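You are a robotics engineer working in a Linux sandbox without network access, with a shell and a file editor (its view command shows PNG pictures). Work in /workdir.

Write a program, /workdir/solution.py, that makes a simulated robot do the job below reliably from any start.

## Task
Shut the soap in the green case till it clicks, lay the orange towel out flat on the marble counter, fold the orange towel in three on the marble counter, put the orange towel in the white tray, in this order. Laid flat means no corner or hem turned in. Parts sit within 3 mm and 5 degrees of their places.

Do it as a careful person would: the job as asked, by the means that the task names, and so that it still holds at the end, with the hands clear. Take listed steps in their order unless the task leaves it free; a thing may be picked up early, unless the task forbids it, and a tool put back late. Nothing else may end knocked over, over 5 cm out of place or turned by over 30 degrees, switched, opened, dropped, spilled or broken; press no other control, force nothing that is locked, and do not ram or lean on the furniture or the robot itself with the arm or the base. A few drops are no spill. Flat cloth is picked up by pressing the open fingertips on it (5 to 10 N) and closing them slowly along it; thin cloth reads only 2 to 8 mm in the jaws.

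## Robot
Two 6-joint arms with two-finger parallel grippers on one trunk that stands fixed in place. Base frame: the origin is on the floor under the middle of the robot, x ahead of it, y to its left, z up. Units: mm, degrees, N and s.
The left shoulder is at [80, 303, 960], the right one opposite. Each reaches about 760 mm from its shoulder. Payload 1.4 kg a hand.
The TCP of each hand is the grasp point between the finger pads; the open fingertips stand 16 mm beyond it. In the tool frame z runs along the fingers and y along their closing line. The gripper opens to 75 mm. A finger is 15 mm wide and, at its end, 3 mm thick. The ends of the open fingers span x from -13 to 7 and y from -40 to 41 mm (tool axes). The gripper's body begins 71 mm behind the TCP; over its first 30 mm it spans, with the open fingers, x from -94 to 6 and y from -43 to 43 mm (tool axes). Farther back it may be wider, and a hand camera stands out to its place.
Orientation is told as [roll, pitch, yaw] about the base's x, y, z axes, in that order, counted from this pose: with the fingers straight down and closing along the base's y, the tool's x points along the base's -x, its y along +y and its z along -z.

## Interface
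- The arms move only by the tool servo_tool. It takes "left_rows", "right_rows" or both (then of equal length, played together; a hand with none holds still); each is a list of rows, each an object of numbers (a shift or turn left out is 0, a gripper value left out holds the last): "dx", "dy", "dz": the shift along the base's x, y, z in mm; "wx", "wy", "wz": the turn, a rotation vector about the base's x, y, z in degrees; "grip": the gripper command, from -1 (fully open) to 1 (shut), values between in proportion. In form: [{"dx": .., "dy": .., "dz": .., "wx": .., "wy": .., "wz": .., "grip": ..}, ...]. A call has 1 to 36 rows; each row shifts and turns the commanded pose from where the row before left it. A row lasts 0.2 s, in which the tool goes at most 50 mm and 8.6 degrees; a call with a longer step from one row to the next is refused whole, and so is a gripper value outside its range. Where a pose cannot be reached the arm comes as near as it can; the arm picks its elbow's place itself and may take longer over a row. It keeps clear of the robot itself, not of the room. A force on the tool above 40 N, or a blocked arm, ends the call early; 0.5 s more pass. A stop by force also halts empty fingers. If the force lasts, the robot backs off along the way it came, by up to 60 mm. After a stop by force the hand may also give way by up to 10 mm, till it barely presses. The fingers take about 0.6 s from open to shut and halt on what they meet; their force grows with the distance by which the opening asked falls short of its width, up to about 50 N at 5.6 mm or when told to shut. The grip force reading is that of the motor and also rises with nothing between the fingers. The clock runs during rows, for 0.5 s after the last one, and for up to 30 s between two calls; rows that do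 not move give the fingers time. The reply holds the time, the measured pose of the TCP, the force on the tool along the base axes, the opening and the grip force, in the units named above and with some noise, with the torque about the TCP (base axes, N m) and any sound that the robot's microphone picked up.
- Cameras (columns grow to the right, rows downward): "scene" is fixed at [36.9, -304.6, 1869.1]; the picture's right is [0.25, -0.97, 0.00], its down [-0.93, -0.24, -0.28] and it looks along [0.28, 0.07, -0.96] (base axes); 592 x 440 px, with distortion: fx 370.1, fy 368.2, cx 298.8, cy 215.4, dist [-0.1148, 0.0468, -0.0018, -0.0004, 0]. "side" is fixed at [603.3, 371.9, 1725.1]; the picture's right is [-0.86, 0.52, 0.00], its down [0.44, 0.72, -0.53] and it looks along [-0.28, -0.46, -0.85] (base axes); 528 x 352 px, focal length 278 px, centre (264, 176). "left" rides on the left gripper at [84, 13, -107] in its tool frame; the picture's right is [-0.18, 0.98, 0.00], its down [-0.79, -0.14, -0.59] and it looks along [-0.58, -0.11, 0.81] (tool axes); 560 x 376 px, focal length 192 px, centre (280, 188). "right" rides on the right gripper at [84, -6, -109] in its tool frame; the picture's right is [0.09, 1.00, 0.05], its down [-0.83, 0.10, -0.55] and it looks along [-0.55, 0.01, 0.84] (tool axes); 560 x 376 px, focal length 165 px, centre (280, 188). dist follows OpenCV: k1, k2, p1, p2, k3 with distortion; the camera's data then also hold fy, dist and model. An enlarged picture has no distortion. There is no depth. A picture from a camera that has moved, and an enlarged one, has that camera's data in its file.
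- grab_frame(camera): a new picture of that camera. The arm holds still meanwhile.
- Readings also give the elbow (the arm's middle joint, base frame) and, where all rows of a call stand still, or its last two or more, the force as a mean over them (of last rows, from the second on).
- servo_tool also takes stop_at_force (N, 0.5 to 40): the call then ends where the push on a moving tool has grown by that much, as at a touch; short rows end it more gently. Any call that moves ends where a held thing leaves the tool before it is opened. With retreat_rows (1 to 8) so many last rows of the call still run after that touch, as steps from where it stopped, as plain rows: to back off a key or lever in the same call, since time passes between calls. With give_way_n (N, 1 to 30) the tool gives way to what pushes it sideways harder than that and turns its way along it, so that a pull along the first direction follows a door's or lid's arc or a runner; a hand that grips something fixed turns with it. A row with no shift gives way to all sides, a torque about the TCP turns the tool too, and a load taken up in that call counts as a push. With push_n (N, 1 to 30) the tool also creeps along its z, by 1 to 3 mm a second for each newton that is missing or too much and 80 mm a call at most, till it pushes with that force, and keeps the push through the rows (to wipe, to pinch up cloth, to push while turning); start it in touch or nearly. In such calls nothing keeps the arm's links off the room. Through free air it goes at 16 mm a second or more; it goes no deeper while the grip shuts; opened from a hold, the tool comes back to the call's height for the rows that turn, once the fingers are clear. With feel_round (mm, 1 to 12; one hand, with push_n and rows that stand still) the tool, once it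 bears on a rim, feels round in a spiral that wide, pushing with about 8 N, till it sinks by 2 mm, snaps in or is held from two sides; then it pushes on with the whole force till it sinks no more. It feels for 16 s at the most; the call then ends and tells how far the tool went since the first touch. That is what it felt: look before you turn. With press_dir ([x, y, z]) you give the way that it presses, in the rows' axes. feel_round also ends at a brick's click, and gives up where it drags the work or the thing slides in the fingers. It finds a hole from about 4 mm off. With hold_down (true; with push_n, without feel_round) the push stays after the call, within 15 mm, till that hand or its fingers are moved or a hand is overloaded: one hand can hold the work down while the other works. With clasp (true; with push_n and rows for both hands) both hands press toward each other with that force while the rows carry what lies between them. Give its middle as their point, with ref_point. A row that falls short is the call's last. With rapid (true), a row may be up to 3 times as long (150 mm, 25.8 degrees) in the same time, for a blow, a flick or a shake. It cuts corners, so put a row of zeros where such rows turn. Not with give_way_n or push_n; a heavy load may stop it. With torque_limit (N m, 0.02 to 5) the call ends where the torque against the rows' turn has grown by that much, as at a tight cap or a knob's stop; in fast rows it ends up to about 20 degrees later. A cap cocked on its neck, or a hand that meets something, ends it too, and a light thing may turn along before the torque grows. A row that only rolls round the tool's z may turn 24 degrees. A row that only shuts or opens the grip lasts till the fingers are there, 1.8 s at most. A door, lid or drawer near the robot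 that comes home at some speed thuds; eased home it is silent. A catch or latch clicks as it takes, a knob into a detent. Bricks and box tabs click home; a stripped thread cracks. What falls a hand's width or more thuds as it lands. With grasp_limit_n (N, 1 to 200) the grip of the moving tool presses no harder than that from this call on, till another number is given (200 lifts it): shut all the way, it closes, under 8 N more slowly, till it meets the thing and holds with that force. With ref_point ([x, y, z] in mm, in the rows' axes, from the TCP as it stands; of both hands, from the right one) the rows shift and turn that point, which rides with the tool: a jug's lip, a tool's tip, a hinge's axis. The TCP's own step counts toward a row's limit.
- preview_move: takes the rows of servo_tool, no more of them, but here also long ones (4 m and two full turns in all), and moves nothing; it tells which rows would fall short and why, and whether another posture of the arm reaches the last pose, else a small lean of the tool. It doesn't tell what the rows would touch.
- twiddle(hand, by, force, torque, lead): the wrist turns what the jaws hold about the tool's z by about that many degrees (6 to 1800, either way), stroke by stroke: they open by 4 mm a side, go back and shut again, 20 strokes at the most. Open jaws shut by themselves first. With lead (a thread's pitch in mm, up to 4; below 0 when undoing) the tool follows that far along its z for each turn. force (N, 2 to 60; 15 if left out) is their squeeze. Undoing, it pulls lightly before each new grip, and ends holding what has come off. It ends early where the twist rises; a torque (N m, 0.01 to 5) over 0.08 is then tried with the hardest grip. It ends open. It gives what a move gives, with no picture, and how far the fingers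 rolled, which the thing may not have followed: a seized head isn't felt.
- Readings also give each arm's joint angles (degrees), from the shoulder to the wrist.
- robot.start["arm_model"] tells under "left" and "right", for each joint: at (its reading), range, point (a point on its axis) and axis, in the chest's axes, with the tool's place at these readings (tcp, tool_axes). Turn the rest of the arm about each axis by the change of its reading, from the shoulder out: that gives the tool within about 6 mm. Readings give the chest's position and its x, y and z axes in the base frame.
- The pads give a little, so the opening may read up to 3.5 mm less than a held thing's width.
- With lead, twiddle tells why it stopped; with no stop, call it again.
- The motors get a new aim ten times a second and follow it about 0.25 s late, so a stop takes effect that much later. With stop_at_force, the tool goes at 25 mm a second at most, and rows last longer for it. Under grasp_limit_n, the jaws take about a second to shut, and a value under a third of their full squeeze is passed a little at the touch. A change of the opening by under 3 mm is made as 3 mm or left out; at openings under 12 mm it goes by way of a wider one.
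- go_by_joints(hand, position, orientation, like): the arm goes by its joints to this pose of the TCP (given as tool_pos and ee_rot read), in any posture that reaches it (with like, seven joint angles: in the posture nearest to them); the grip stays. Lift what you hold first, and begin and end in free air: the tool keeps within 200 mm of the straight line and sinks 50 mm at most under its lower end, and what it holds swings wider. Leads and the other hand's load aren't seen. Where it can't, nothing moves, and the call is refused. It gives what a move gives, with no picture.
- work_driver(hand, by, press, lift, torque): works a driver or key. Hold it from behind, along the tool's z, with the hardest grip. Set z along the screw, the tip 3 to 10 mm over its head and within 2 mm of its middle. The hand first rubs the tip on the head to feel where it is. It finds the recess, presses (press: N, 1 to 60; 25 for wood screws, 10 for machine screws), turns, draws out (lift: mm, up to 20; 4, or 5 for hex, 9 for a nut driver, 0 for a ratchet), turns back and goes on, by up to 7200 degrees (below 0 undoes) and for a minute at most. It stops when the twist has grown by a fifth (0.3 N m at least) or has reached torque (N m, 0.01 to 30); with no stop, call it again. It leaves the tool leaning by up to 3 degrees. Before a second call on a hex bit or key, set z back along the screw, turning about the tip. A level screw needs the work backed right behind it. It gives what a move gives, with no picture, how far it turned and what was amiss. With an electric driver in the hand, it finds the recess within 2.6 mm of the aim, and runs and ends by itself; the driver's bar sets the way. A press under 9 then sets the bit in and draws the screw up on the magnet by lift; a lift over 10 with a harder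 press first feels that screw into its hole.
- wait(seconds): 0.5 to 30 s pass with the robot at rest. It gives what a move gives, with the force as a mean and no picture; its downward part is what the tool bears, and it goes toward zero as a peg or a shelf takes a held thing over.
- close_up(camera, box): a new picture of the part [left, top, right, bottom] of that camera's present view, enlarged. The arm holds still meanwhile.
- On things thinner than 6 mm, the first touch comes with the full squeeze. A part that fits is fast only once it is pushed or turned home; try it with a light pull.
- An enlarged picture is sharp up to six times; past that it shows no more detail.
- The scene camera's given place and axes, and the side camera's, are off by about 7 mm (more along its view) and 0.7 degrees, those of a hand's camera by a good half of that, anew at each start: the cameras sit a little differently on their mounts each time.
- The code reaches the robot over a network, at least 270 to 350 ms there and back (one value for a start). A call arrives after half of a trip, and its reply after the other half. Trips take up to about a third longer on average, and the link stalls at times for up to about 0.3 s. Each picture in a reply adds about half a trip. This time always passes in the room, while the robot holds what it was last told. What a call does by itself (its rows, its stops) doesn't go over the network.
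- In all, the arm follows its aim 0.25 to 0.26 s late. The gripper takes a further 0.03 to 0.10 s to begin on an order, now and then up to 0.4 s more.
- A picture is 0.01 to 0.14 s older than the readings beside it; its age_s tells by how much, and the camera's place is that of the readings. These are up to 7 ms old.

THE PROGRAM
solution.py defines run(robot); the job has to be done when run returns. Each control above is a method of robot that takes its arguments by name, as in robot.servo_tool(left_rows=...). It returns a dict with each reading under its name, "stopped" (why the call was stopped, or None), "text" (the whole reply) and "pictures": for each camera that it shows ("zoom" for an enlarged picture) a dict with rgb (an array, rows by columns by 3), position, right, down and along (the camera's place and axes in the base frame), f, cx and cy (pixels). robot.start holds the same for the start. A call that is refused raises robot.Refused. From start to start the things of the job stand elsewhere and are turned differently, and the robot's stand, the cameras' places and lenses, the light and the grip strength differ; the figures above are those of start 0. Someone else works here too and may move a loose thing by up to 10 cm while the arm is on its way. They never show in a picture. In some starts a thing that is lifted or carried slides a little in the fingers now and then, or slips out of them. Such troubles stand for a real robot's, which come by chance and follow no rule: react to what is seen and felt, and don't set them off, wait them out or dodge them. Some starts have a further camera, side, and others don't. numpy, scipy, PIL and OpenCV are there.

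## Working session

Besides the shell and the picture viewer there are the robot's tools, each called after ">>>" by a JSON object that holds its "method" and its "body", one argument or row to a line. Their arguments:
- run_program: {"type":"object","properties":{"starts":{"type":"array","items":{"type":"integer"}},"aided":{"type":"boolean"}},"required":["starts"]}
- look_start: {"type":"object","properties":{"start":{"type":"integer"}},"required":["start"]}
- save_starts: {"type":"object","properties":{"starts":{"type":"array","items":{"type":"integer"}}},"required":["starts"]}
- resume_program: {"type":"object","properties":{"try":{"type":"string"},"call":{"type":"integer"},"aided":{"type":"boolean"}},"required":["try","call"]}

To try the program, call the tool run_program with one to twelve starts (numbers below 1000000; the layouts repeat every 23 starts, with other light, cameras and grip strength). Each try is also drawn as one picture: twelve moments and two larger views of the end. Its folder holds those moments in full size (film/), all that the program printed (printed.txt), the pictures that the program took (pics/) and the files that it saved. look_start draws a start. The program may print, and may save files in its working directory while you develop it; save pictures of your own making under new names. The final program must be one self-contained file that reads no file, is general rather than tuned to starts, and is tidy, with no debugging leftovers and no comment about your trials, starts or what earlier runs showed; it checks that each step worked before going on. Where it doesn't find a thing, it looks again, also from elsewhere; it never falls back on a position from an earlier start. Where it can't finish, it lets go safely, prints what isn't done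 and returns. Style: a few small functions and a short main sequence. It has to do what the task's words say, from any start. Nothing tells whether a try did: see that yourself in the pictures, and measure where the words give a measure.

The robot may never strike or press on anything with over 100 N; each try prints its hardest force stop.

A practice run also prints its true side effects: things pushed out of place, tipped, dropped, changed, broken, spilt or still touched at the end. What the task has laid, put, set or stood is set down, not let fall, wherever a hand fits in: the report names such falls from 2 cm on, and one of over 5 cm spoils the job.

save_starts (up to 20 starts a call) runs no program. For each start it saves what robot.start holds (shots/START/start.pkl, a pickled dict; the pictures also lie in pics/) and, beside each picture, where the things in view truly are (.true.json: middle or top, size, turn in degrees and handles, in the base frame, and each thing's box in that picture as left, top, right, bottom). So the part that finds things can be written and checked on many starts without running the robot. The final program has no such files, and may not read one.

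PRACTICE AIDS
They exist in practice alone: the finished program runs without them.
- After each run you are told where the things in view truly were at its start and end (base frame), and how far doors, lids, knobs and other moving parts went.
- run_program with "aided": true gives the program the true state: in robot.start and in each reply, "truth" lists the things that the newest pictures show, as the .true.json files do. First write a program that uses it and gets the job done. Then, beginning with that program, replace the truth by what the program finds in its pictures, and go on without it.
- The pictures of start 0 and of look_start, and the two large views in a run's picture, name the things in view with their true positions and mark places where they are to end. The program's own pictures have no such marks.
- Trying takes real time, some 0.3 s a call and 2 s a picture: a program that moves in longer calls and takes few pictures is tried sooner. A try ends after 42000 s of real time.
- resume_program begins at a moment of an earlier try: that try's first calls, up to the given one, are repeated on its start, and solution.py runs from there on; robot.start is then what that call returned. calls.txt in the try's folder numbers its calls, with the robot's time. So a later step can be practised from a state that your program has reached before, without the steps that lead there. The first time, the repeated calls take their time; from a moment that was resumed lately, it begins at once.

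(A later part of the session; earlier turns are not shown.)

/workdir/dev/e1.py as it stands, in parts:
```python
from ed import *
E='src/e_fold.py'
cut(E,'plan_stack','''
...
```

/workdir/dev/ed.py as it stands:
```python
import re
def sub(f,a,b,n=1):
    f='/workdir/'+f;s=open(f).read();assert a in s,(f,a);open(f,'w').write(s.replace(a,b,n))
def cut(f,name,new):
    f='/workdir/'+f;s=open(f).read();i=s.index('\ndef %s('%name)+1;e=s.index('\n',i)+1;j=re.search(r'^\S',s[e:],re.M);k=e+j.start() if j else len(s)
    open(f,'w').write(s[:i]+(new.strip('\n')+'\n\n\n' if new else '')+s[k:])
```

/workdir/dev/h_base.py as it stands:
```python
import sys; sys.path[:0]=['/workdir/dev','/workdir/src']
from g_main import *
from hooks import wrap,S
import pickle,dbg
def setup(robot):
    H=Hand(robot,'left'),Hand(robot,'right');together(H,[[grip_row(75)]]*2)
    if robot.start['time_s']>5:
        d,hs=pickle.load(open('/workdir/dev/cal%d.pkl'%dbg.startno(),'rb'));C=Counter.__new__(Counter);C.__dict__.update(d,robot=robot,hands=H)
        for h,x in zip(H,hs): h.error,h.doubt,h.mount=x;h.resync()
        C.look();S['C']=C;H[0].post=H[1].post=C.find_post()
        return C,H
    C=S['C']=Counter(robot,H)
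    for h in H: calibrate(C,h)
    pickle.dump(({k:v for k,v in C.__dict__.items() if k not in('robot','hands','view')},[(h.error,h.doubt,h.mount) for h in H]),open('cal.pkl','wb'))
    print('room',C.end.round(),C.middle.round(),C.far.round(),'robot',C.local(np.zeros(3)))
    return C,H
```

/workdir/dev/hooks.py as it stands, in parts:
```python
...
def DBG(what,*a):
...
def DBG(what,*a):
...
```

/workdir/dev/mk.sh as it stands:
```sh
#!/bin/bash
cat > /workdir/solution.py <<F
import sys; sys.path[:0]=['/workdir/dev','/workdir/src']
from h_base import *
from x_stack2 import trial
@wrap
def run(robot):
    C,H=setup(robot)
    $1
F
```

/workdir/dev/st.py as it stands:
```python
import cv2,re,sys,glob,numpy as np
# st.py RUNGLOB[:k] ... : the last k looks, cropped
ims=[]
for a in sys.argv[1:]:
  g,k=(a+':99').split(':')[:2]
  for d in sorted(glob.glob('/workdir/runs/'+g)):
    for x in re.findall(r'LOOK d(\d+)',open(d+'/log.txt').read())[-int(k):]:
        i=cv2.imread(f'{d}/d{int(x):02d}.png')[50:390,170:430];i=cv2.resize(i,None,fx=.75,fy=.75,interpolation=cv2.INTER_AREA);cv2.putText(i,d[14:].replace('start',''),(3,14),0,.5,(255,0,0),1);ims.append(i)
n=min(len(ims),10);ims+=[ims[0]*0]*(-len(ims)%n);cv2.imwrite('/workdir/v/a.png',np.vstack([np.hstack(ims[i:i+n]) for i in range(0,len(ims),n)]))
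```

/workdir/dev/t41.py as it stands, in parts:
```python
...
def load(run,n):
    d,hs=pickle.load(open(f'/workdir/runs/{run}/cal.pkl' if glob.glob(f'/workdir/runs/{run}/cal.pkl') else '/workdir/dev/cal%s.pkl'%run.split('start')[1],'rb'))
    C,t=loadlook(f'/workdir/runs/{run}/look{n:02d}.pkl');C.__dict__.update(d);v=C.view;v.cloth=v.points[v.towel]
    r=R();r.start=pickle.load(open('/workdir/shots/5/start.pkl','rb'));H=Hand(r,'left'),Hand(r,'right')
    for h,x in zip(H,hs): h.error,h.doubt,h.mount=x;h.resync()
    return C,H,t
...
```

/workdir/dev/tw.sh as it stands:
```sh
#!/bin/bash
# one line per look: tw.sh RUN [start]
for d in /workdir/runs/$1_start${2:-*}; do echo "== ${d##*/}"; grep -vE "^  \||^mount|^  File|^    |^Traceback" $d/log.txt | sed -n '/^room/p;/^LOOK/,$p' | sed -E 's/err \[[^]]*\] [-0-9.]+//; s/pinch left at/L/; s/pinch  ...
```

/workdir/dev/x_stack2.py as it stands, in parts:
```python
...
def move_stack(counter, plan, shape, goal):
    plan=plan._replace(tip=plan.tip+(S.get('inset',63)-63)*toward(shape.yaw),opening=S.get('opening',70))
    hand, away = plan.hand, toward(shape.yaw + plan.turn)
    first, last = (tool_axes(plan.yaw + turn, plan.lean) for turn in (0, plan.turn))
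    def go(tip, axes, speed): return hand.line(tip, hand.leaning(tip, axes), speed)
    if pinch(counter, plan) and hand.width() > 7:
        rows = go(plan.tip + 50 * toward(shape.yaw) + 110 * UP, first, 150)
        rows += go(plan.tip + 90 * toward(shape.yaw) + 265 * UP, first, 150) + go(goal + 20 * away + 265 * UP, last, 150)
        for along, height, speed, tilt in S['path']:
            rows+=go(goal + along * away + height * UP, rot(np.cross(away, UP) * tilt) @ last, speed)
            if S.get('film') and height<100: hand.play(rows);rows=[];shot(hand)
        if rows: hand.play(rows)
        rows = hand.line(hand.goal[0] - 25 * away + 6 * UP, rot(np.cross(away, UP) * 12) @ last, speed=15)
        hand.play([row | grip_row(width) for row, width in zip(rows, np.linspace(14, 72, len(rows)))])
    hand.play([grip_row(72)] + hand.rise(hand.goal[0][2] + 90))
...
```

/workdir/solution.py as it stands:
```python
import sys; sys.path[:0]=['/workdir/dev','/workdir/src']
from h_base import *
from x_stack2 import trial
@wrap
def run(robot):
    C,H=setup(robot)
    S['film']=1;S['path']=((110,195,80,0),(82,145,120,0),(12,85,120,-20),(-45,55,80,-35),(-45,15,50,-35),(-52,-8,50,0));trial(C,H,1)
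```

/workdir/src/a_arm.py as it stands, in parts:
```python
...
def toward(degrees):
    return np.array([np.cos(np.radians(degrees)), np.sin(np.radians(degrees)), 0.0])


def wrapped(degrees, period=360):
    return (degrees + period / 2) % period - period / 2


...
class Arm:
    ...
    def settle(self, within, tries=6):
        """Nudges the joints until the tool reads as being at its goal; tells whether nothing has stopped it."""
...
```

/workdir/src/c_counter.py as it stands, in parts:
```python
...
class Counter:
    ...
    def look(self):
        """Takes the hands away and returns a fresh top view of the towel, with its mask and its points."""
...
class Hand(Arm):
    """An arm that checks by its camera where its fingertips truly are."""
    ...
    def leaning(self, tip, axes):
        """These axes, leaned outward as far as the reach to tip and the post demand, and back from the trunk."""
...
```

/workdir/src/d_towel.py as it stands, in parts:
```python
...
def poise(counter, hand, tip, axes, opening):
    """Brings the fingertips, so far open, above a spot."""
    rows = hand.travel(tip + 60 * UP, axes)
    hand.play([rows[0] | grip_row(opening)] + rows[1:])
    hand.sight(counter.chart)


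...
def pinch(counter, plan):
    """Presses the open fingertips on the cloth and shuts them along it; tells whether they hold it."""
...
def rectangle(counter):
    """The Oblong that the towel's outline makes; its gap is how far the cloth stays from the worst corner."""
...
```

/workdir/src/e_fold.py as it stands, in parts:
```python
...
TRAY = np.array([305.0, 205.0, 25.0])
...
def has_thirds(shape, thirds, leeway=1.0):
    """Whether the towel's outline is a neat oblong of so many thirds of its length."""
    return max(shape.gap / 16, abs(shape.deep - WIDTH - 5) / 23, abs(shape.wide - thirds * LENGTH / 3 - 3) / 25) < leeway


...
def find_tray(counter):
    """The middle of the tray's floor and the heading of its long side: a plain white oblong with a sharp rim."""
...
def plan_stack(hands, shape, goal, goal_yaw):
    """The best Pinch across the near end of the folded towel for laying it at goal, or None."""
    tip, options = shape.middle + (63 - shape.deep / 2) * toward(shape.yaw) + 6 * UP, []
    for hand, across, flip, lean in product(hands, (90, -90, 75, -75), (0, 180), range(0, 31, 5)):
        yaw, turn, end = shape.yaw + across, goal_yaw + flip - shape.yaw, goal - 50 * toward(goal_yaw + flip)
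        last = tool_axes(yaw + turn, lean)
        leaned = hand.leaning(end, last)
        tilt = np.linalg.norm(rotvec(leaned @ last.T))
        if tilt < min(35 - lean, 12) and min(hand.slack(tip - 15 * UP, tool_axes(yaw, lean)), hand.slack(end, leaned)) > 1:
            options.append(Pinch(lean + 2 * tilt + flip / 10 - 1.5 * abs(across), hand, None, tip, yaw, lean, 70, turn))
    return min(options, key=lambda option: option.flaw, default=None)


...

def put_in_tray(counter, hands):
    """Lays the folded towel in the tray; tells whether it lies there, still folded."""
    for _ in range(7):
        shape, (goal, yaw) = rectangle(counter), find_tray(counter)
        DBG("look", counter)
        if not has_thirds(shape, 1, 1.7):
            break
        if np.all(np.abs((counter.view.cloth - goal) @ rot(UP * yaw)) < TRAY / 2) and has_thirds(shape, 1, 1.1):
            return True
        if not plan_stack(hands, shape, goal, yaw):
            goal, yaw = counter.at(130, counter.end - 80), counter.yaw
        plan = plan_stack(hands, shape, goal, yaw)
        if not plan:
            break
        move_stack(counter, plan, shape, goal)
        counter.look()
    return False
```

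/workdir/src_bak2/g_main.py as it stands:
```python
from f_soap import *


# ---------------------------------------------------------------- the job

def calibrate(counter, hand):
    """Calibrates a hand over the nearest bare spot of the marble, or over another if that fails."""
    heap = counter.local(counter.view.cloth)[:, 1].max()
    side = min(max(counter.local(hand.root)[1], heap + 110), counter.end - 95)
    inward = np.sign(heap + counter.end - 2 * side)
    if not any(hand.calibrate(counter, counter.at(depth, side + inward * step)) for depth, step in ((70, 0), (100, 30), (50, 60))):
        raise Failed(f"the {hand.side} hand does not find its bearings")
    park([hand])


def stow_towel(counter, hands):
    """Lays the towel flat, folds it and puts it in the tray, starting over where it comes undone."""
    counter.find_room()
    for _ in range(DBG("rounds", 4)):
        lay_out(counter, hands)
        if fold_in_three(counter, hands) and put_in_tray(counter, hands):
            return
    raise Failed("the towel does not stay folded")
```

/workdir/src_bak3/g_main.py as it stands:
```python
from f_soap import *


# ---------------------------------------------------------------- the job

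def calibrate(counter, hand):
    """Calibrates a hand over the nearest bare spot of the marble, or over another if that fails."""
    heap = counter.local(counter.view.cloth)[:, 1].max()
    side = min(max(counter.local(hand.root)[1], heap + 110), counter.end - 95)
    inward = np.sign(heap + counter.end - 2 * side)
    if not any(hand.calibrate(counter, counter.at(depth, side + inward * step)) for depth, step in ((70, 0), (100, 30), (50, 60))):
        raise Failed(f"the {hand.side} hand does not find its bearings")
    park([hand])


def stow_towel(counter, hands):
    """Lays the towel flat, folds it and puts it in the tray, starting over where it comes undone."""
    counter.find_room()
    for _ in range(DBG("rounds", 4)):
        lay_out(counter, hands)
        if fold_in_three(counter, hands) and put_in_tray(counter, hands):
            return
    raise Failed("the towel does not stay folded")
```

View /workdir/v/a.png

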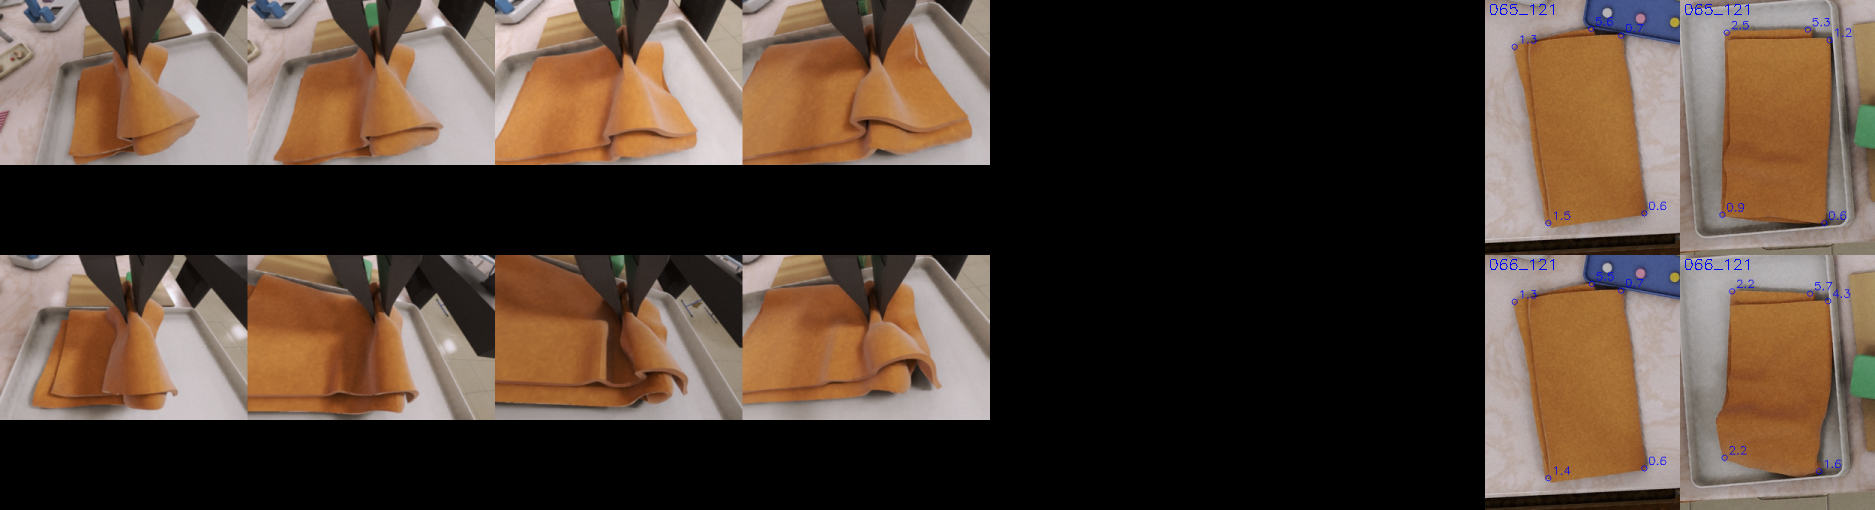

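```bash
cd /workdir && dev/mk.sh "S['path']=((110,195,80,0),(82,145,120,0),(-12,78,120,0),(-2,10,80,0),(-52,8,60,0),(-52,-8,50,0));trial(C,H,4)"
```

```text
(no output)
```

>>> {"method": "resume_program", "body": {
  "try": "059_start121",
  "call": 970,
  "aided": true
}}

```text
start 121: the program ran to its end; ended at 2028 s after 86 calls; force stops 0; side effects: none; picture: runs/067_start121/film.png
truly, at the start (base frame, mm): green soap case middle [360.0, 200.0, 772.0], turned 171.0 degrees; small soap cake middle [288.0, 190.0, 774.0], turned -1.0 degrees; soap case lid middle [481.0, 269.0, 774.0], turned -53.0 degrees; orange towel middle [370.0, -327.0, 776.0], its own corners [[341.0, -234.0, 761.0], [449.0, -335.0, 760.0], [526.0, -365.0, 763.0], [236.0, -387.0, 763.0]], 35% lying open; marble counter top [376.0, 266.0, 758.0], turned -87.0 degrees; white tray top [380.0, 441.0, 762.0], turned 5.0 degrees; white tray middle [380.0, 441.0, 770.0], turned 5.0 degrees; tablet middle [511.0, -150.0, 764.0], turned -12.0 degrees; tablet middle [520.0, -106.0, 764.0], turned -12.0 degrees; tablet counting tray middle [540.0, -111.0, 763.0], turned -102.0 degrees; tablet middle [550.0, -159.0, 764.0], turned -12.0 degrees; tablet middle [559.0, -115.0, 764.0], turned -12.0 degrees; soap board middle [393.0, 263.0, 761.0], turned 6.0 degrees; tablet middle [568.0, -71.0, 764.0], turned -12.0 degrees; medicine cup middle [511.0, -307.0, 778.0], turned 6.0 degrees; blue face flannel middle [531.0, 663.0, 763.0], its own corners [[505.0, 573.0, 761.0], [506.0, 575.0, 766.0], [484.0, 741.0, 766.0], [481.0, 740.0, 761.0]], 56% lying open
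truly, at the end (base frame, mm): green soap case middle [364.0, 272.0, 773.0], turned 172.0 degrees; soap case lid middle [364.0, 272.0, 786.0], turned -8.0 degrees; orange towel middle [352.0, -28.0, 769.0], its own corners [[246.0, 33.0, 769.0], [243.0, -89.0, 781.0], [468.0, -102.0, 772.0], [474.0, 12.0, 767.0]], 34% lying open; marble counter top [376.0, 266.0, 758.0], turned -87.0 degrees; white tray top [380.0, 441.0, 762.0], turned 5.0 degrees; grey face flannel middle [402.0, -518.0, 763.0], its own corners [[507.0, -552.0, 761.0], [506.0, -551.0, 766.0], [310.0, -570.0, 766.0], [309.0, -573.0, 761.0]], 55% lying open; white tray middle [380.0, 441.0, 770.0], turned 5.0 degrees
truly, parts that move: top hearing drawer slides from 0 (shut) to 380 (open) mm: 67.2 at the start, 67.2 to 67.2 on the way, 67.2 at the end; saturday lid turns from 0 (shut) to 115 (open) degrees: -0 at the start, -0 to -0 on the way, -0 at the end; crusher lever turns from 0 (shut) to 80 (open) degrees: 80 at the start, 80 to 80 on the way, 80 at the end; electric toothbrush power button slides from 0 (shut) to 3 (open) mm: -0 at the start, -0 to -0 on the way, -0 at the end; ultraviolet sanitiser start button slides from 0 (shut) to 3 (open) mm: -0 at the start, -0 to -0 on the way, -0 at the end; top tablet drawer slides from 0 (shut) to 380 (open) mm: 0 at the start, 0 to 0 on the way, 0 at the end; tuesday lid turns from 0 (shut) to 115 (open) degrees: -0 at the start, -0 to -0 on the way, -0 at the end; thursday lid turns from 0 (shut) to 115 (open) degrees: -0 at the start, -0 to -0 on the way, -0 at the end
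[0.37, 0.37, 0.31, 0.36, 0.34]
```

```bash
cd /workdir && dev/mk.sh "S['path']=((110,195,80,0),(82,145,120,0),(12,80,120,0),(-52,35,80,0),(-52,-8,50,0));trial(C,H,4)"
```

```text
(no output)
```

>>> {"method": "resume_program", "body": {
  "try": "059_start121",
  "call": 970,
  "aided": true
}}

```text
start 121: the program ran to its end; ended at 2028 s after 85 calls; force stops 0; side effects: none; picture: runs/068_start121/film.png
truly, at the start (base frame, mm): green soap case middle [360.0, 200.0, 772.0], turned 171.0 degrees; small soap cake middle [288.0, 190.0, 774.0], turned -1.0 degrees; soap case lid middle [481.0, 269.0, 774.0], turned -53.0 degrees; orange towel middle [370.0, -327.0, 776.0], its own corners [[341.0, -234.0, 761.0], [449.0, -335.0, 760.0], [526.0, -365.0, 763.0], [236.0, -387.0, 763.0]], 35% lying open; marble counter top [376.0, 266.0, 758.0], turned -87.0 degrees; white tray top [380.0, 441.0, 762.0], turned 5.0 degrees; white tray middle [380.0, 441.0, 770.0], turned 5.0 degrees; tablet middle [511.0, -150.0, 764.0], turned -12.0 degrees; tablet middle [520.0, -106.0, 764.0], turned -12.0 degrees; tablet counting tray middle [540.0, -111.0, 763.0], turned -102.0 degrees; tablet middle [550.0, -159.0, 764.0], turned -12.0 degrees; tablet middle [559.0, -115.0, 764.0], turned -12.0 degrees; soap board middle [393.0, 263.0, 761.0], turned 6.0 degrees; tablet middle [568.0, -71.0, 764.0], turned -12.0 degrees; medicine cup middle [511.0, -307.0, 778.0], turned 6.0 degrees; blue face flannel middle [531.0, 663.0, 763.0], its own corners [[505.0, 573.0, 761.0], [506.0, 575.0, 766.0], [484.0, 741.0, 766.0], [481.0, 740.0, 761.0]], 56% lying open
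truly, at the end (base frame, mm): green soap case middle [364.0, 272.0, 773.0], turned 172.0 degrees; soap case lid middle [364.0, 272.0, 786.0], turned -8.0 degrees; orange towel middle [358.0, -29.0, 768.0], its own corners [[485.0, -83.0, 771.0], [467.0, 31.0, 788.0], [240.0, 24.0, 789.0], [239.0, -75.0, 767.0]], 35% lying open; marble counter top [376.0, 266.0, 758.0], turned -87.0 degrees; white tray top [380.0, 441.0, 762.0], turned 5.0 degrees; white tray middle [380.0, 441.0, 770.0], turned 5.0 degrees; grey face flannel middle [402.0, -518.0, 763.0], its own corners [[507.0, -552.0, 761.0], [506.0, -551.0, 766.0], [310.0, -570.0, 766.0], [309.0, -573.0, 761.0]], 55% lying open
truly, parts that move: top hearing drawer slides from 0 (shut) to 380 (open) mm: 67.2 at the start, 67.2 to 67.2 on the way, 67.2 at the end; saturday lid turns from 0 (shut) to 115 (open) degrees: -0 at the start, -0 to -0 on the way, -0 at the end; crusher lever turns from 0 (shut) to 80 (open) degrees: 80 at the start, 80 to 80 on the way, 80 at the end; electric toothbrush power button slides from 0 (shut) to 3 (open) mm: -0 at the start, -0 to -0 on the way, -0 at the end; ultraviolet sanitiser start button slides from 0 (shut) to 3 (open) mm: -0 at the start, -0 to -0 on the way, -0 at the end; top tablet drawer slides from 0 (shut) to 380 (open) mm: 0 at the start, 0 to 0 on the way, 0 at the end; wednesday lid turns from 0 (shut) to 115 (open) degrees: -0 at the start, -0 to -0 on the way, -0 at the end; thursday lid turns from 0 (shut) to 115 (open) degrees: -0 at the start, -0 to -0 on the way, -0 at the end
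[0.37, 0.38, 0.36, 0.37, 0.35]
```

```bash
cd /workdir; for r in 067 068; do dev/tw.sh $r; done; python dev/st.py '067*' '068*'
```

```text
== 067_start121

d1 1854s 0.37 251x138 g7 r0.13 0.37 L [82 -29] y-81 l0 c3 60 w 10.6 
d2 1898s 0.37 252x136 g11 r0.20 0.37 ns L [98 436] y85 l0 c3 57 w 12.2 
d3 1939s 0.31 218x131 g6 r0.24 0.31 L [98 -21] y-83 l0 c1 69 w 10.3 
d4 1982s 0.36 249x135 g5 r0.18 0.36 ns L [99 438] y-90 l0 c1 71 w 13.3 
d5 2025s 0.34 240x133 g6 r0.16 0.34 

== 068_start121

d1 1854s 0.37 251x138 g7 r0.13 0.37 L [82 -29] y-81 l0 c3 60 w 10.3 
d2 1899s 0.38 249x139 g8 r0.21 0.36 ns L [95 439] y-91 l0 c3 58 w 10.6 
d3 1941s 0.36 248x133 g7 r0.27 0.36 L [71 -19] y-98 l0 c3 59 w 11 
d4 1983s 0.37 249x137 g6 r0.20 0.35 ns L [116 440] y-89 l0 c3 61 w 11.8 
d5 2024s 0.35 245x132 g8 r0.23 0.35 
```

View /workdir/v/a.png

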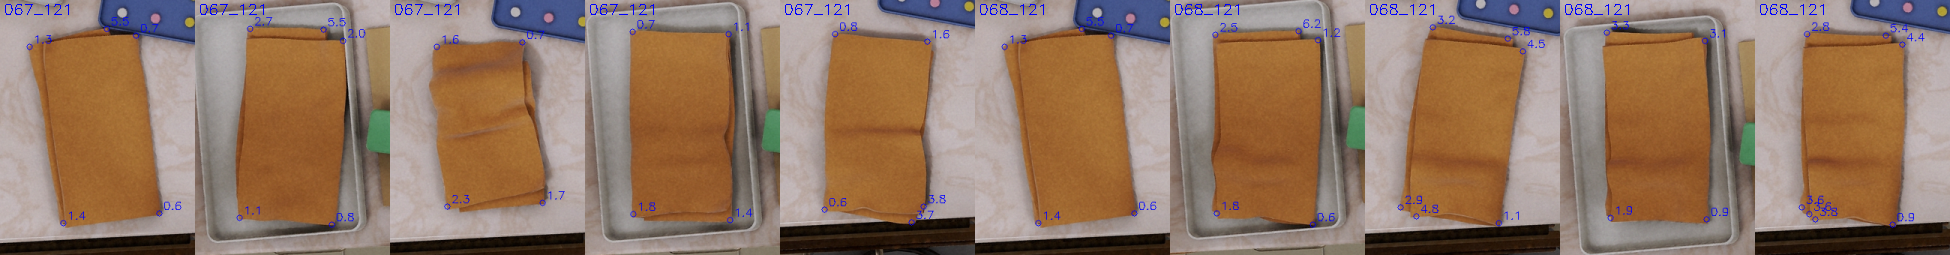

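```bash
cd /workdir && for r in 059_start121 059_start120 059_start117 059_start116 059_start123 059_start124; do echo $r; sed -n '/^tray/,$p' runs/$r/log.txt | grep -E "pinch|stopped" | cut -c1-120; done; for r in 063_start120 068_start121; do echo $r; grep -E "pinch|stopped" runs/$r/log.txt | cut -c1-120; done; tail -5 runs/059_start121/sight.txt; tail -5 runs/068_start121/sight.txt; ls runs/059_start121 | grep -v -E "^(d|look|ref|parts)[0-9]"; ls runs/059_start121/pics | tail -5; sed -n '975,1005p' runs/059_start121/calls.txt | tr '\n' ';'; echo; sed -n '985,1012p' runs/068_start121/calls.txt | tr '\n' ';'
```

```text
059_start121
  pinch left at [ 82. -30.] yaw -81 lean 0 err [ 0.4 -0.5  5. ] 5.2 c3 60 w 11.0
ns   pinch left at [121. 440.] yaw 87 lean 0 err [1.5 0.7 4.7] 9.2 c3 28 w 16.0
059_start120
  pinch left at [  73. -176.] yaw -90 lean 20 err [ 1.2 -1.4  7.1] 7.8 c0 72 w 12.2
059_start117
  pinch left at [  64. -166.] yaw -89 lean 20 err [ 1.4 -1.8  3.5] 8.5 c2 77 w 8.1
ns   pinch left at [116. 353.] yaw 86 lean 0 err [-0.2 -1.7  4.2] 10.5 c2 70 w 13.6
059_start116
  pinch left at [ 58. -51.] yaw -84 lean 30 err [-0.4 -3.1  0.5] 5.1 c1 61 w 9.7
059_start123
  pinch left at [ 51. -84.] yaw -86 lean 15 err [ 1.5 -1.5  3.9] 8.1 c2 65 w 9.9
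059_start124
  pinch left at [  69. -174.] yaw -86 lean 25 err [-1.5 -0.   3.7] 7.9 c0 65 w 11.5
063_start120
  pinch left at [  73. -176.] yaw -90 lean 20 err [-3.7  2.6  5.2] 8.2 c0 72 w 10.9
ns   pinch left at [125. 307.] yaw -89 lean 20 err [-1.8 -0.2  4.4] 9.3 c0 77 w 10.5
  pinch left at [  44. -178.] yaw -95 lean 20 err [-1.   2.1  5.1] 8.5 c0 87 w 12.2
ns   pinch left at [108. 308.] yaw -90 lean 20 err [-2.1 -1.5  4.2] 9.6 c0 80 w 10.9
  pinch left at [  45. -175.] yaw -99 lean 20 err [-0.8  1.3  5.2] 7.4 c0 85 w 11.9
068_start121
  pinch left at [ 82. -29.] yaw -81 lean 0 err [  4.8 -11.5   4.8] 3.7 c3 60 w 10.3
ns   pinch left at [ 95. 439.] yaw -91 lean 0 err [-7.  -6.6  4.4] 16.3 c3 58 w 10.6
  pinch left at [ 71. -19.] yaw -98 lean 0 err [ 1.6 -1.8  3.8] 6.6 c3 59 w 11.0
ns   pinch left at [116. 440.] yaw -89 lean 0 err [2.6 0.5 4.7] 13.0 c3 61 w 11.8
park left [ 1.3  0.8 -0.   0.  -0.5 -0.9] [-0.1  0.1  0.5 -0.1  0.7  0.2]
park right [-0.3  0.6 -0.1 -0.8  1.   0.2] [-0.2 -0.1  0.1 -0.2 -0.2  0.1]
None
park left [ 1.3  0.9 -0.1  0.  -0.5 -1.2] [ 1.3  0.6  0.2 -0.7 -0.8 -0.8]
park right [-0.3  0.6 -0.1 -0.8  1.   0.2] [-0.2 -0.1  0.1 -0.2 -0.2  0.1]
park left [-0.1 -0.6  0.2  0.1  0.   0.1] [ 0.1  0.  -0.1 -0.6 -0.1 -0. ]
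park right [ 0.2  0.6 -0.1 -0.7  1.2  0.1] [0. 0. 0. 0. 0. 0.]
None
park left [ 0.1 -0.3  0.   0.   0.   0.2] [ 0.2 -0.  -0.1 -0.4 -0.1 -0.1]
park right [ 0.2  0.6 -0.1 -0.7  1.2  0.1] [0. 0. 0. 0. 0. 0.]
cal.pkl
calls.txt
film
film.png
log.txt
pics
printed.txt
short.txt
sight.txt
solution.py
997_zoom.png
998_zoom.json
998_zoom.png
999_scene.json
999_scene.png
975 1852.8 s close_up;976 1853.3 s grab_frame;977 1853.8 s close_up;978 1860.8 s servo_tool;979 1861.1 s grab_frame;980 1862.5 s servo_tool;981 1863.9 s servo_tool;982 1866.6 s servo_tool;983 1874.7 s servo_tool;984 1878.9 s servo_tool;985 1881.5 s servo_tool;986 1883.3 s servo_tool;987 1890.9 s servo_tool;988 1891.2 s grab_frame;989 1891.6 s close_up;990 1892.1 s close_up;991 1892.5 s close_up;992 1892.9 s close_up;993 1893.4 s close_up;994 1894.4 s grab_frame;995 1898.0 s servo_tool;996 1898.3 s grab_frame;997 1899.7 s servo_tool;998 1900.9 s servo_tool;999 1902.0 s servo_tool;1000 1903.4 s servo_tool;1001 1905.9 s servo_tool;1002 1913.9 s servo_tool;1003 1915.1 s servo_tool;1004 1917.7 s servo_tool;1005 1919.5 s servo_tool;
985 1865.6 s servo_tool;986 1865.8 s grab_frame;987 1867.3 s servo_tool;988 1868.5 s servo_tool;989 1869.7 s servo_tool;990 1871.1 s servo_tool;991 1874.8 s servo_tool;992 1882.9 s servo_tool;993 1887.1 s servo_tool;994 1889.7 s servo_tool;995 1891.5 s servo_tool;996 1899.0 s servo_tool;997 1899.3 s grab_frame;998 1899.8 s close_up;999 1900.3 s close_up;1000 1900.7 s close_up;1001 1901.1 s close_up;1002 1901.6 s grab_frame;1003 1909.6 s servo_tool;1004 1909.8 s grab_frame;1005 1911.2 s servo_tool;1006 1912.4 s servo_tool;1007 1913.6 s servo_tool;1008 1915.2 s servo_tool;1009 1918.9 s servo_tool;1010 1926.9 s servo_tool;1011 1930.9 s servo_tool;1012 1933.5 s servo_tool;
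```

```bash
cd /workdir && W=200 N=70 dev/tw.sh 059 115 | grep -A1 -E "tray|room" | cut -c1-170; python - <<'F'
import re,cv2,numpy as np
d='/workdir/runs/059_start115';L=open(d+'/log.txt').read()
ids=[m[0] for m in re.findall(r'LOOK d(\d+)(.*)\ntray',L)];ids=sorted(set(map(int,ids))|{int(i)+1 for i in ids})
ims=[cv2.putText(cv2.resize(cv2.imread(f'{d}/d{i:02d}.png')[50:390,170:430],None,fx=.6,fy=.6,interpolation=cv2.INTER_AREA),str(i),(3,14),0,.5,(255,0,0)) for i in ids]
cv2.imwrite('/workdir/v/a.png',np.hstack(ims[:13]))
F
```

```text
room -92 -322 232 robot [-337.2 -36.6 -765 ] 
d36 325s 0.34 215x150 g30 r0.49 0.33 R [94 -679] y30 l0 c3 36 w 6.2 
--
d59 1602s 0.37 258x135 g8 r0.13 0.37 tray [181.4 146.6 25 ] -4.5 0.036 ns R [66 -306] y82 l30 c3 67 w 12.1 tray [181.4 144.1 25 ] -4.5 0.022 
d60 1644s 0.35 239x134 g15 r0.11 0.33 ns L [128 164] y91 l0 c3 84 w 16 tray [181.4 144.1 25 ] -4.5 0.023 
d61 1680s 0.32 218x136 g18 r0.54 0.29 ns L [126 143] y88 l0 c2 69 w 17.9 tray [181.4 144.1 25 ] -4.5 0.022 
d62 1721s 0.30 198x139 g12 r0.49 0.27 
--
d90 3097s 0.37 257x135 g6 r0.13 0.37 tray [181.4 146.6 25 ] -4.5 0.036 R [68 -323] y87 l30 c2 72 w 10.9 tray [181.4 144.1 25 ] -4.5 0.022 
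d91 3139s 0.33 230x132 g19 r0.11 0.31 ns L [149 160] y79 l0 c3 55 w 17.2 tray [181.4 144.1 25 ] -4.5 0.024 
d92 3176s 0.32 225x131 g21 r0.26 0.29 ns L [111 142] y82 l0 c3 71 w 18.3 tray [181.4 144.1 25 ] -4.5 0.022 
d93 3212s 0.32 224x133 g24 r0.16 0.3 ns L [115 142] y87 l0 c3 63 w 18.3 tray [181.4 144.1 25 ] -4.5 0.023 
d94 3250s 0.31 213x136 g19 r0.22 0.29 ns L [126 140] y88 l0 c3 63 w 14.8 tray [181.4 144.1 25 ] -4.5 0.023 
d95 3292s 0.29 196x139 g12 r0.16 0.28 
```

View /workdir/v/a.png

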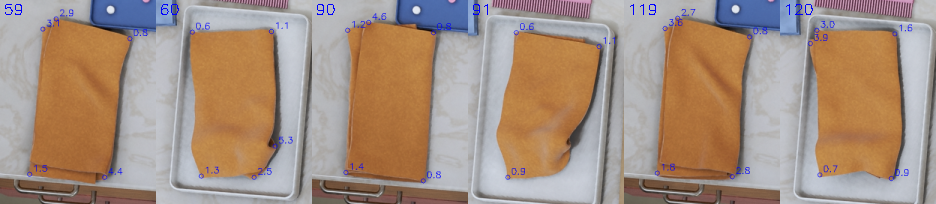

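```bash
cd /workdir && python - <<'F'
s=open('dev/x_stack2.py').read()
s=s.replace("    if pinch(counter, plan) and","    poise(counter,hand,plan.tip,hand.leaning(plan.tip+60*UP,first),70);hand.settle(1,6)\n    if pinch(counter, plan) and")
s+='''
def relay(counter,hands):
    shape=rectangle(counter);shape=shape._replace(yaw=shape.yaw+180);goal,yaw=find_tray(counter)
    plan=plan_stack(hands,shape,goal,yaw);print(plan and (plan.flaw,plan.turn))
    if plan: move_stack(counter,plan,shape,goal);counter.look();DBG("look", counter)
'''
open('dev/x_stack2.py','w').write(s)
F
cd dev; python - <<'F'
from ed import *
sub('src/e_fold.py','''        yaw, turn, end = shape.yaw + across, goal_yaw + flip - shape.yaw, goal - 50 * toward(goal_yaw + flip)''','''        yaw, turn, end = shape.yaw + across, goal_yaw + flip - shape.yaw, goal - 50 * toward(goal_yaw + flip)''')
F
cd ..; sed -i 's/import trial/import trial,relay/' dev/mk.sh; dev/mk.sh "S['path']=((110,195,80,0),(82,145,120,0),(12,80,120,0),(-52,35,80,0),(-52,-8,50,0));trial(C,H,1);relay(C,H)"
```

```text
(no output)
```

>>> {"method": "resume_program", "body": {
  "try": "059_start121",
  "call": 970
}}

```text
start 121: the program ran to its end; ended at 1961 s after 65 calls; force stops 0; side effects: none; picture: runs/069_start121/film.png
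truly, at the start (base frame, mm): green soap case middle [360.0, 200.0, 772.0], turned 171.0 degrees; small soap cake middle [288.0, 190.0, 774.0], turned -1.0 degrees; soap case lid middle [481.0, 269.0, 774.0], turned -53.0 degrees; orange towel middle [370.0, -327.0, 776.0], its own corners [[341.0, -234.0, 761.0], [449.0, -335.0, 760.0], [526.0, -365.0, 763.0], [236.0, -387.0, 763.0]], 35% lying open; marble counter top [376.0, 266.0, 758.0], turned -87.0 degrees; white tray top [380.0, 441.0, 762.0], turned 5.0 degrees; white tray middle [380.0, 441.0, 770.0], turned 5.0 degrees; tablet middle [511.0, -150.0, 764.0], turned -12.0 degrees; tablet middle [520.0, -106.0, 764.0], turned -12.0 degrees; tablet counting tray middle [540.0, -111.0, 763.0], turned -102.0 degrees; tablet middle [550.0, -159.0, 764.0], turned -12.0 degrees; tablet middle [559.0, -115.0, 764.0], turned -12.0 degrees; soap board middle [393.0, 263.0, 761.0], turned 6.0 degrees; tablet middle [568.0, -71.0, 764.0], turned -12.0 degrees; medicine cup middle [511.0, -307.0, 778.0], turned 6.0 degrees; blue face flannel middle [531.0, 663.0, 763.0], its own corners [[505.0, 573.0, 761.0], [506.0, 575.0, 766.0], [484.0, 741.0, 766.0], [481.0, 740.0, 761.0]], 56% lying open
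truly, at the end (base frame, mm): green soap case middle [364.0, 272.0, 773.0], turned 172.0 degrees; soap case lid middle [364.0, 272.0, 786.0], turned -8.0 degrees; orange towel middle [398.0, 420.0, 771.0], its own corners [[264.0, 448.0, 773.0], [293.0, 349.0, 790.0], [532.0, 376.0, 777.0], [507.0, 478.0, 770.0]], 38% lying open; marble counter top [376.0, 266.0, 758.0], turned -87.0 degrees; white tray top [380.0, 441.0, 762.0], turned 5.0 degrees; white tray middle [380.0, 441.0, 770.0], turned 5.0 degrees; grey face flannel middle [402.0, -518.0, 763.0], its own corners [[507.0, -552.0, 761.0], [506.0, -551.0, 766.0], [310.0, -570.0, 766.0], [309.0, -573.0, 761.0]], 55% lying open
truly, parts that move: top hearing drawer slides from 0 (shut) to 380 (open) mm: 67.2 at the start, 67.2 to 67.2 on the way, 67.2 at the end; saturday lid turns from 0 (shut) to 115 (open) degrees: -0 at the start, -0 to -0 on the way, -0 at the end; crusher lever turns from 0 (shut) to 80 (open) degrees: 80 at the start, 80 to 80 on the way, 80 at the end; electric toothbrush power button slides from 0 (shut) to 3 (open) mm: -0 at the start, -0 to -0 on the way, -0 at the end; ultraviolet sanitiser start button slides from 0 (shut) to 3 (open) mm: -0 at the start, -0 to -0 on the way, -0 at the end; top tablet drawer slides from 0 (shut) to 380 (open) mm: 0 at the start, 0 to 0 on the way, 0 at the end
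[0.37, 0.33, 0.38]
```

```bash
cd /workdir && dev/mk.sh "S['path']=((110,195,80,0),(82,145,120,0),(-12,78,120,0),(-2,10,80,0),(-52,8,60,0),(-52,-8,50,0));trial(C,H,1);relay(C,H)"
```

```text
(no output)
```

>>> {"method": "resume_program", "body": {
  "try": "059_start121",
  "call": 970
}}

```text
start 121: the program ran to its end; ended at 1965 s after 68 calls; force stops 0; side effects: none; picture: runs/070_start121/film.png
truly, at the start (base frame, mm): green soap case middle [360.0, 200.0, 772.0], turned 171.0 degrees; small soap cake middle [288.0, 190.0, 774.0], turned -1.0 degrees; soap case lid middle [481.0, 269.0, 774.0], turned -53.0 degrees; orange towel middle [370.0, -327.0, 776.0], its own corners [[341.0, -234.0, 761.0], [449.0, -335.0, 760.0], [526.0, -365.0, 763.0], [236.0, -387.0, 763.0]], 35% lying open; marble counter top [376.0, 266.0, 758.0], turned -87.0 degrees; white tray top [380.0, 441.0, 762.0], turned 5.0 degrees; white tray middle [380.0, 441.0, 770.0], turned 5.0 degrees; tablet middle [511.0, -150.0, 764.0], turned -12.0 degrees; tablet middle [520.0, -106.0, 764.0], turned -12.0 degrees; tablet counting tray middle [540.0, -111.0, 763.0], turned -102.0 degrees; tablet middle [550.0, -159.0, 764.0], turned -12.0 degrees; tablet middle [559.0, -115.0, 764.0], turned -12.0 degrees; soap board middle [393.0, 263.0, 761.0], turned 6.0 degrees; tablet middle [568.0, -71.0, 764.0], turned -12.0 degrees; medicine cup middle [511.0, -307.0, 778.0], turned 6.0 degrees; blue face flannel middle [531.0, 663.0, 763.0], its own corners [[505.0, 573.0, 761.0], [506.0, 575.0, 766.0], [484.0, 741.0, 766.0], [481.0, 740.0, 761.0]], 56% lying open
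truly, at the end (base frame, mm): green soap case middle [364.0, 272.0, 773.0], turned 172.0 degrees; soap case lid middle [364.0, 272.0, 786.0], turned -8.0 degrees; orange towel middle [384.0, 427.0, 772.0], its own corners [[263.0, 460.0, 772.0], [280.0, 358.0, 789.0], [519.0, 384.0, 779.0], [495.0, 484.0, 770.0]], 37% lying open; marble counter top [376.0, 266.0, 758.0], turned -87.0 degrees; white tray top [380.0, 441.0, 762.0], turned 5.0 degrees; white tray middle [380.0, 441.0, 770.0], turned 5.0 degrees; grey face flannel middle [402.0, -518.0, 763.0], its own corners [[507.0, -552.0, 761.0], [506.0, -551.0, 766.0], [310.0, -570.0, 766.0], [309.0, -573.0, 761.0]], 55% lying open
truly, parts that move: top hearing drawer slides from 0 (shut) to 380 (open) mm: 67.2 at the start, 67.2 to 67.2 on the way, 67.2 at the end; saturday lid turns from 0 (shut) to 115 (open) degrees: -0 at the start, -0 to -0 on the way, -0 at the end; crusher lever turns from 0 (shut) to 80 (open) degrees: 80 at the start, 80 to 80 on the way, 80 at the end; electric toothbrush power button slides from 0 (shut) to 3 (open) mm: -0 at the start, -0 to -0 on the way, -0 at the end; ultraviolet sanitiser start button slides from 0 (shut) to 3 (open) mm: -0 at the start, -0 to -0 on the way, -0 at the end; top tablet drawer slides from 0 (shut) to 380 (open) mm: 0 at the start, 0 to 0 on the way, 0 at the end
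[0.37, 0.3, 0.38]
```

```bash
cd /workdir; for r in 069 070; do dev/tw.sh $r; grep -o "err [^]]*]" runs/$r*/log.txt; done; python dev/st.py '069*' '070*'
```

```text
== 069_start121

d1 1854s 0.37 251x138 g7 r0.13 L [82 -29] y-81 l0 w 11.4 
d2 1908s 0.33 230x129 g15 r0.23 tray [173.6 434.6 25 ] 4.25 0.023 (np.float64(-135) np.float64(-166.17577362060547)) ns ns L [218 415] y-100 l0 w 12.2 
d3 1958s 0.38 255x138 g9 r0.24 

err [  4.7 -12.1   5.4]
err [ 0.5 -1.5  4.3]
== 070_start121

d1 1855s 0.37 251x138 g7 r0.13 L [82 -29] y-81 l0 w 10.6 
d2 1908s 0.30 210x135 g11 r0.32 tray [171.1 434.5 25 ] 4.25 0.024 (np.float64(-135) np.float64(-166.7367935180664)) ns ns L [181 421] y81 l0 (left hand): the held thing left the tool w 10.3 
d3 1962s 0.38 247x141 g10 r0.20 

err [  5.7 -12.1   5. ]
err [ 0.3 -3.3  6.5]
```

View /workdir/v/a.png

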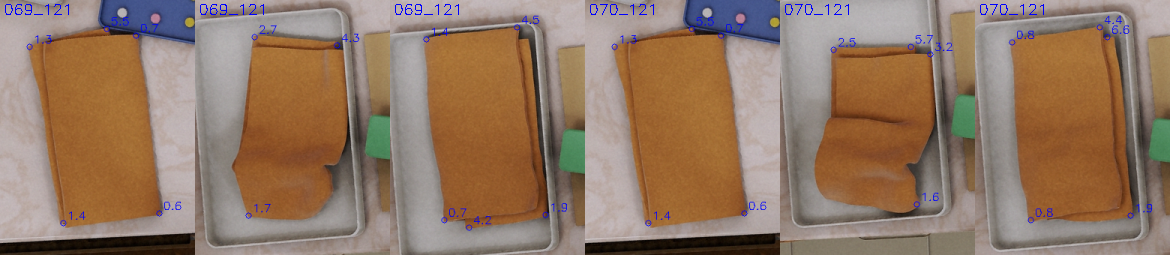

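```bash
cd /workdir; python - <<'F'
import re,glob,numpy as np
E=[]
for f in sorted(glob.glob('runs/059*/log.txt')):
    for l in open(f):
        m=re.search(r'pinch.*err \[([^]]*)\]',l)
        if m:
            e=np.array(m[1].split(),float);E.append(e)
            if np.hypot(*e[:2])>7: print(f[5:17],l.strip()[:100])
E=np.array(E);print(len(E),np.percentile(np.hypot(*E[:,:2].T),[50,90,99]))
F
cd dev; python - <<'F'
from ed import *
cut('src/e_fold.py','put_in_tray','''def put_in_tray(counter, hands):
    """Lays the folded towel in the tray, and by its other end again if need be; tells whether it lies there neatly."""
    ends = [counter.yaw]
    for attempt in range(8):
        shape, (goal, yaw) = rectangle(counter), find_tray(counter)
        DBG("look", counter)
        inside = np.all(np.abs((counter.view.cloth - goal) @ rot(UP * yaw)) < TRAY / 2)
        if inside and has_thirds(shape, 1, min(0.62 + 0.13 * attempt, 1.2)):
            return True
        moves = [(plan, end, place) for place, way in ((goal, yaw), (counter.at(130, counter.end - 80), counter.yaw))
                 for end in [shape._replace(yaw=end + wrapped(shape.yaw - end, 180)) for end in ends]
                 for plan in [plan_stack(hands, end, place, way)] if plan]
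        if not (moves and has_thirds(shape, 1, 2.5)):
            break
        plan, shape, place = moves[0]
        move_stack(counter, plan, shape, place)
        ends = shape.yaw + plan.turn + np.array([180, 0])
        counter.look()
    return False
''')
sub('src/e_fold.py','abs(shape.deep - WIDTH - 5) / 23','abs(shape.deep - WIDTH - 10) / 25')
F
sed -n '/def plan_stack/,$p' ../src/e_fold.py | head -20; cat ed.py
```

```text
059_start115 ns   pinch right at [  26. -486.] yaw -133 lean 0 err [ 4.9 -6.5  4.2] 5.5 c3 39 w 5.5
059_start115 ns   pinch right at [ 86. 178.] yaw 2 lean 40 err [ 7.5  6.6 17. ] 7.9 c3 15 w 10.9
059_start115 pinch left at [ 109. -145.] yaw -60 lean 30 err [ 4.9 -5.6  8.1] 6.6 c0 39 w 7.8
059_start115 pinch left at [ 104. -140.] yaw -60 lean 30 err [ 4.2 -6.9  5.3] 4.1 c0 26 w 4.7
059_start115 pinch right at [ 163. -499.] yaw -106 lean 0 err [ 8.9 -6.8  8.7] 5.9 c2 48 w 1.6
059_start115 pinch right at [ 206. -512.] yaw -106 lean 0 err [10.2 -6.6  0.5] 4.7 c2 41 w 3.5
059_start115 pinch right at [  82. -488.] yaw -140 lean 0 err [ 5.2 -5.7  3.7] 8.0 c2 39 w 5.5
059_start115 ns   pinch right at [104. 192.] yaw 21 lean 40 err [ 9.3  7.7 21.4] 6.0 c2 1 w 8.2
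059_start116 pinch right at [ 152. -213.] yaw 10 lean 35 err [6.9 1.4 5.4] 4.3 c2 44 slid [ 7.8  3.7 11.4]
059_start116 ns   pinch right at [ 214. -243.] yaw -4 lean 40 err [9.8 2.5 8.8] 3.0 c2 18 w 6.7
059_start116 pinch right at [  88. -222.] yaw -81 lean 0 err [ 7.5 -0.9  2. ] 6.8 c0 26 w 4.8
059_start116 ns   pinch right at [  16. -246.] yaw 10 lean 0 err [7.  0.7 1.2] 4.5 c0 9 w 6.9
059_start116 pinch right at [  81. -171.] yaw -38 lean 10 err [7.7 1.  2.3] 2.7 c3 27 w 4.1
059_start120 pinch left at [258. -29.] yaw -22 lean 30 err [10.2 -6.8 11.9] 4.7 c2 60 w 7.5
301 [ 1.83847763  4.93355855 11.20044642]
def plan_stack(hands, shape, goal, goal_yaw):
    """The best Pinch across the near end of the folded towel for laying it at goal, or None."""
    tip, options = shape.middle + (63 - shape.deep / 2) * toward(shape.yaw) + 6 * UP, []
    for hand, across, flip, lean in product(hands, (90, -90, 75, -75), (0, 180), range(0, 31, 5)):
        yaw, turn, end = shape.yaw + across, goal_yaw + flip - shape.yaw, goal - 50 * toward(goal_yaw + flip)
        last = tool_axes(yaw + turn, lean)
        leaned = hand.leaning(end, last)
        tilt = np.linalg.norm(rotvec(leaned @ last.T))
        if tilt < min(35 - lean, 12) and min(hand.slack(tip - 15 * UP, tool_axes(yaw, lean)), hand.slack(end, leaned)) > 1:
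            options.append(Pinch(lean + 2 * tilt + flip / 10 - 1.5 * abs(across), hand, None, tip, yaw, lean, 70, turn))
    return min(options, key=lambda option: option.flaw, default=None)


def move_stack(counter, plan, shape, goal):
    """Lifts the folded towel by one end, lays it down at goal from its other end on, and strokes the pinch out."""
    hand, away = plan.hand, toward(shape.yaw + plan.turn)
    first, last = (tool_axes(plan.yaw + turn, plan.lean) for turn in (0, plan.turn))

    def go(tip, axes, speed):
        return hand.line(tip, hand.leaning(tip, axes), speed)
import re
def sub(f,a,b,n=1):
    f='/workdir/'+f;s=open(f).read();assert a in s,(f,a);open(f,'w').write(s.replace(a,b,n))
def cut(f,name,new):
    f='/workdir/'+f;s=open(f).read();i=s.index('\ndef %s('%name)+1;e=s.index('\n',i)+1;j=re.search(r'^\S',s[e:],re.M);k=e+j.start() if j else len(s)
    open(f,'w').write(s[:i]+(new.strip('\n')+'\n\n\n' if new else '')+s[k:])
```

```bash
cd /workdir && cat > dev/t74.py <<'F'
import sys; sys.path[:0]=['/workdir/dev','/workdir/src']
from g_main import *
import pickle,json,glob,types
for n in range(0,46):
    st=pickle.load(open(f'/workdir/shots/{n}/start.pkl','rb'));r=types.SimpleNamespace(start=st);H=Hand(r,'left'),Hand(r,'right')
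    T=json.load(open(glob.glob(f'/workdir/shots/{n}/pics/*scene.true.json')[0]));T=T if isinstance(T,list) else T.get('things',T)
    t=[x for x in T if x['name']=='white tray' and 'top' in x][0];g=np.array(t['top'],float);y=wrapped(t['yaw'],180)
    p=plan_stack(H,Oblong(g+[12,10,0],y+180,232,135,15),g,y)
    print(n,g[:2].astype(int),p and (p.hand.side[0],round(wrapped(p.yaw-y)),p.lean,round(p.turn)),end='; ')
F
python dev/t74.py
```

```text
0 [528 137] None; 1 [416 310] ('l', -90, 0, -180); 2 [418 451] ('l', -90, 0, -180); 3 [403 177] ('l', -90, 0, -180); 4 [434 235] ('l', -90, 0, -180); 5 [509 324] ('l', -90, 0, -180); 6 [532 398] None; 7 [482 333] ('l', -90, 0, -180); 8 [465 385] ('l', -90, 0, -180); 9 [427 284] ('l', -90, 0, -180); 10 [384 628] ('l', 90, 10, 0); 11 [432 288] ('l', -90, 0, -180); 12 [499 364] ('l', -90, 0, -180); 13 [417 397] ('l', -90, 0, -180); 14 [436 394] ('l', -90, 0, -180); 15 [597 275] None; 16 [396 340] ('l', -90, 0, -180); 17 [428 435] ('l', -90, 0, -180); 18 [540 388] None; 19 [452 331] ('l', -90, 0, -180); 20 [432 292] ('l', -90, 0, -180); 21 [435 791] None; 22 [578 439] None; 23 [528 137] None; 24 [405 410] ('l', -90, 0, -180); 25 [518 456] None; 26 [592 387] None; 27 [533 245] ('l', 105, 0, -180); 28 [509 324] ('l', -90, 0, -180); 29 [539 248] None; 30 [524  82] None; 31 [421 329] ('l', -90, 0, -180); 32 [427 284] ('l', -90, 0, -180); 33 [384 628] ('l', 90, 10, 0); 34 [432 288] ('l', -90, 0, -180); 35 [444 409] ('l', -90, 0, -180); 36 [470 351] ('l', -90, 0, -180); 37 [436 394] ('l', -90, 0, -180); 38 [548 223] None; 39 [396 340] ('l', -90, 0, -180); 40 [635 350] None; 41 [593 435] None; 42 [398 376] ('l', -90, 0, -180); 43 [432 292] ('l', -90, 0, -180); 44 [493 443] ('l', -90, 0, -180); 45 [607 235] None; 
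```

```bash
cd /workdir && dev/mk.sh "S['film']=1;S['path']=((110,195,80,0),(82,145,120,0),(12,100,120,0),(-42,60,80,0),(10,14,60,0),(-52,8,60,0),(-52,-8,50,0));trial(C,H,1)"
```

```text
(no output)
```

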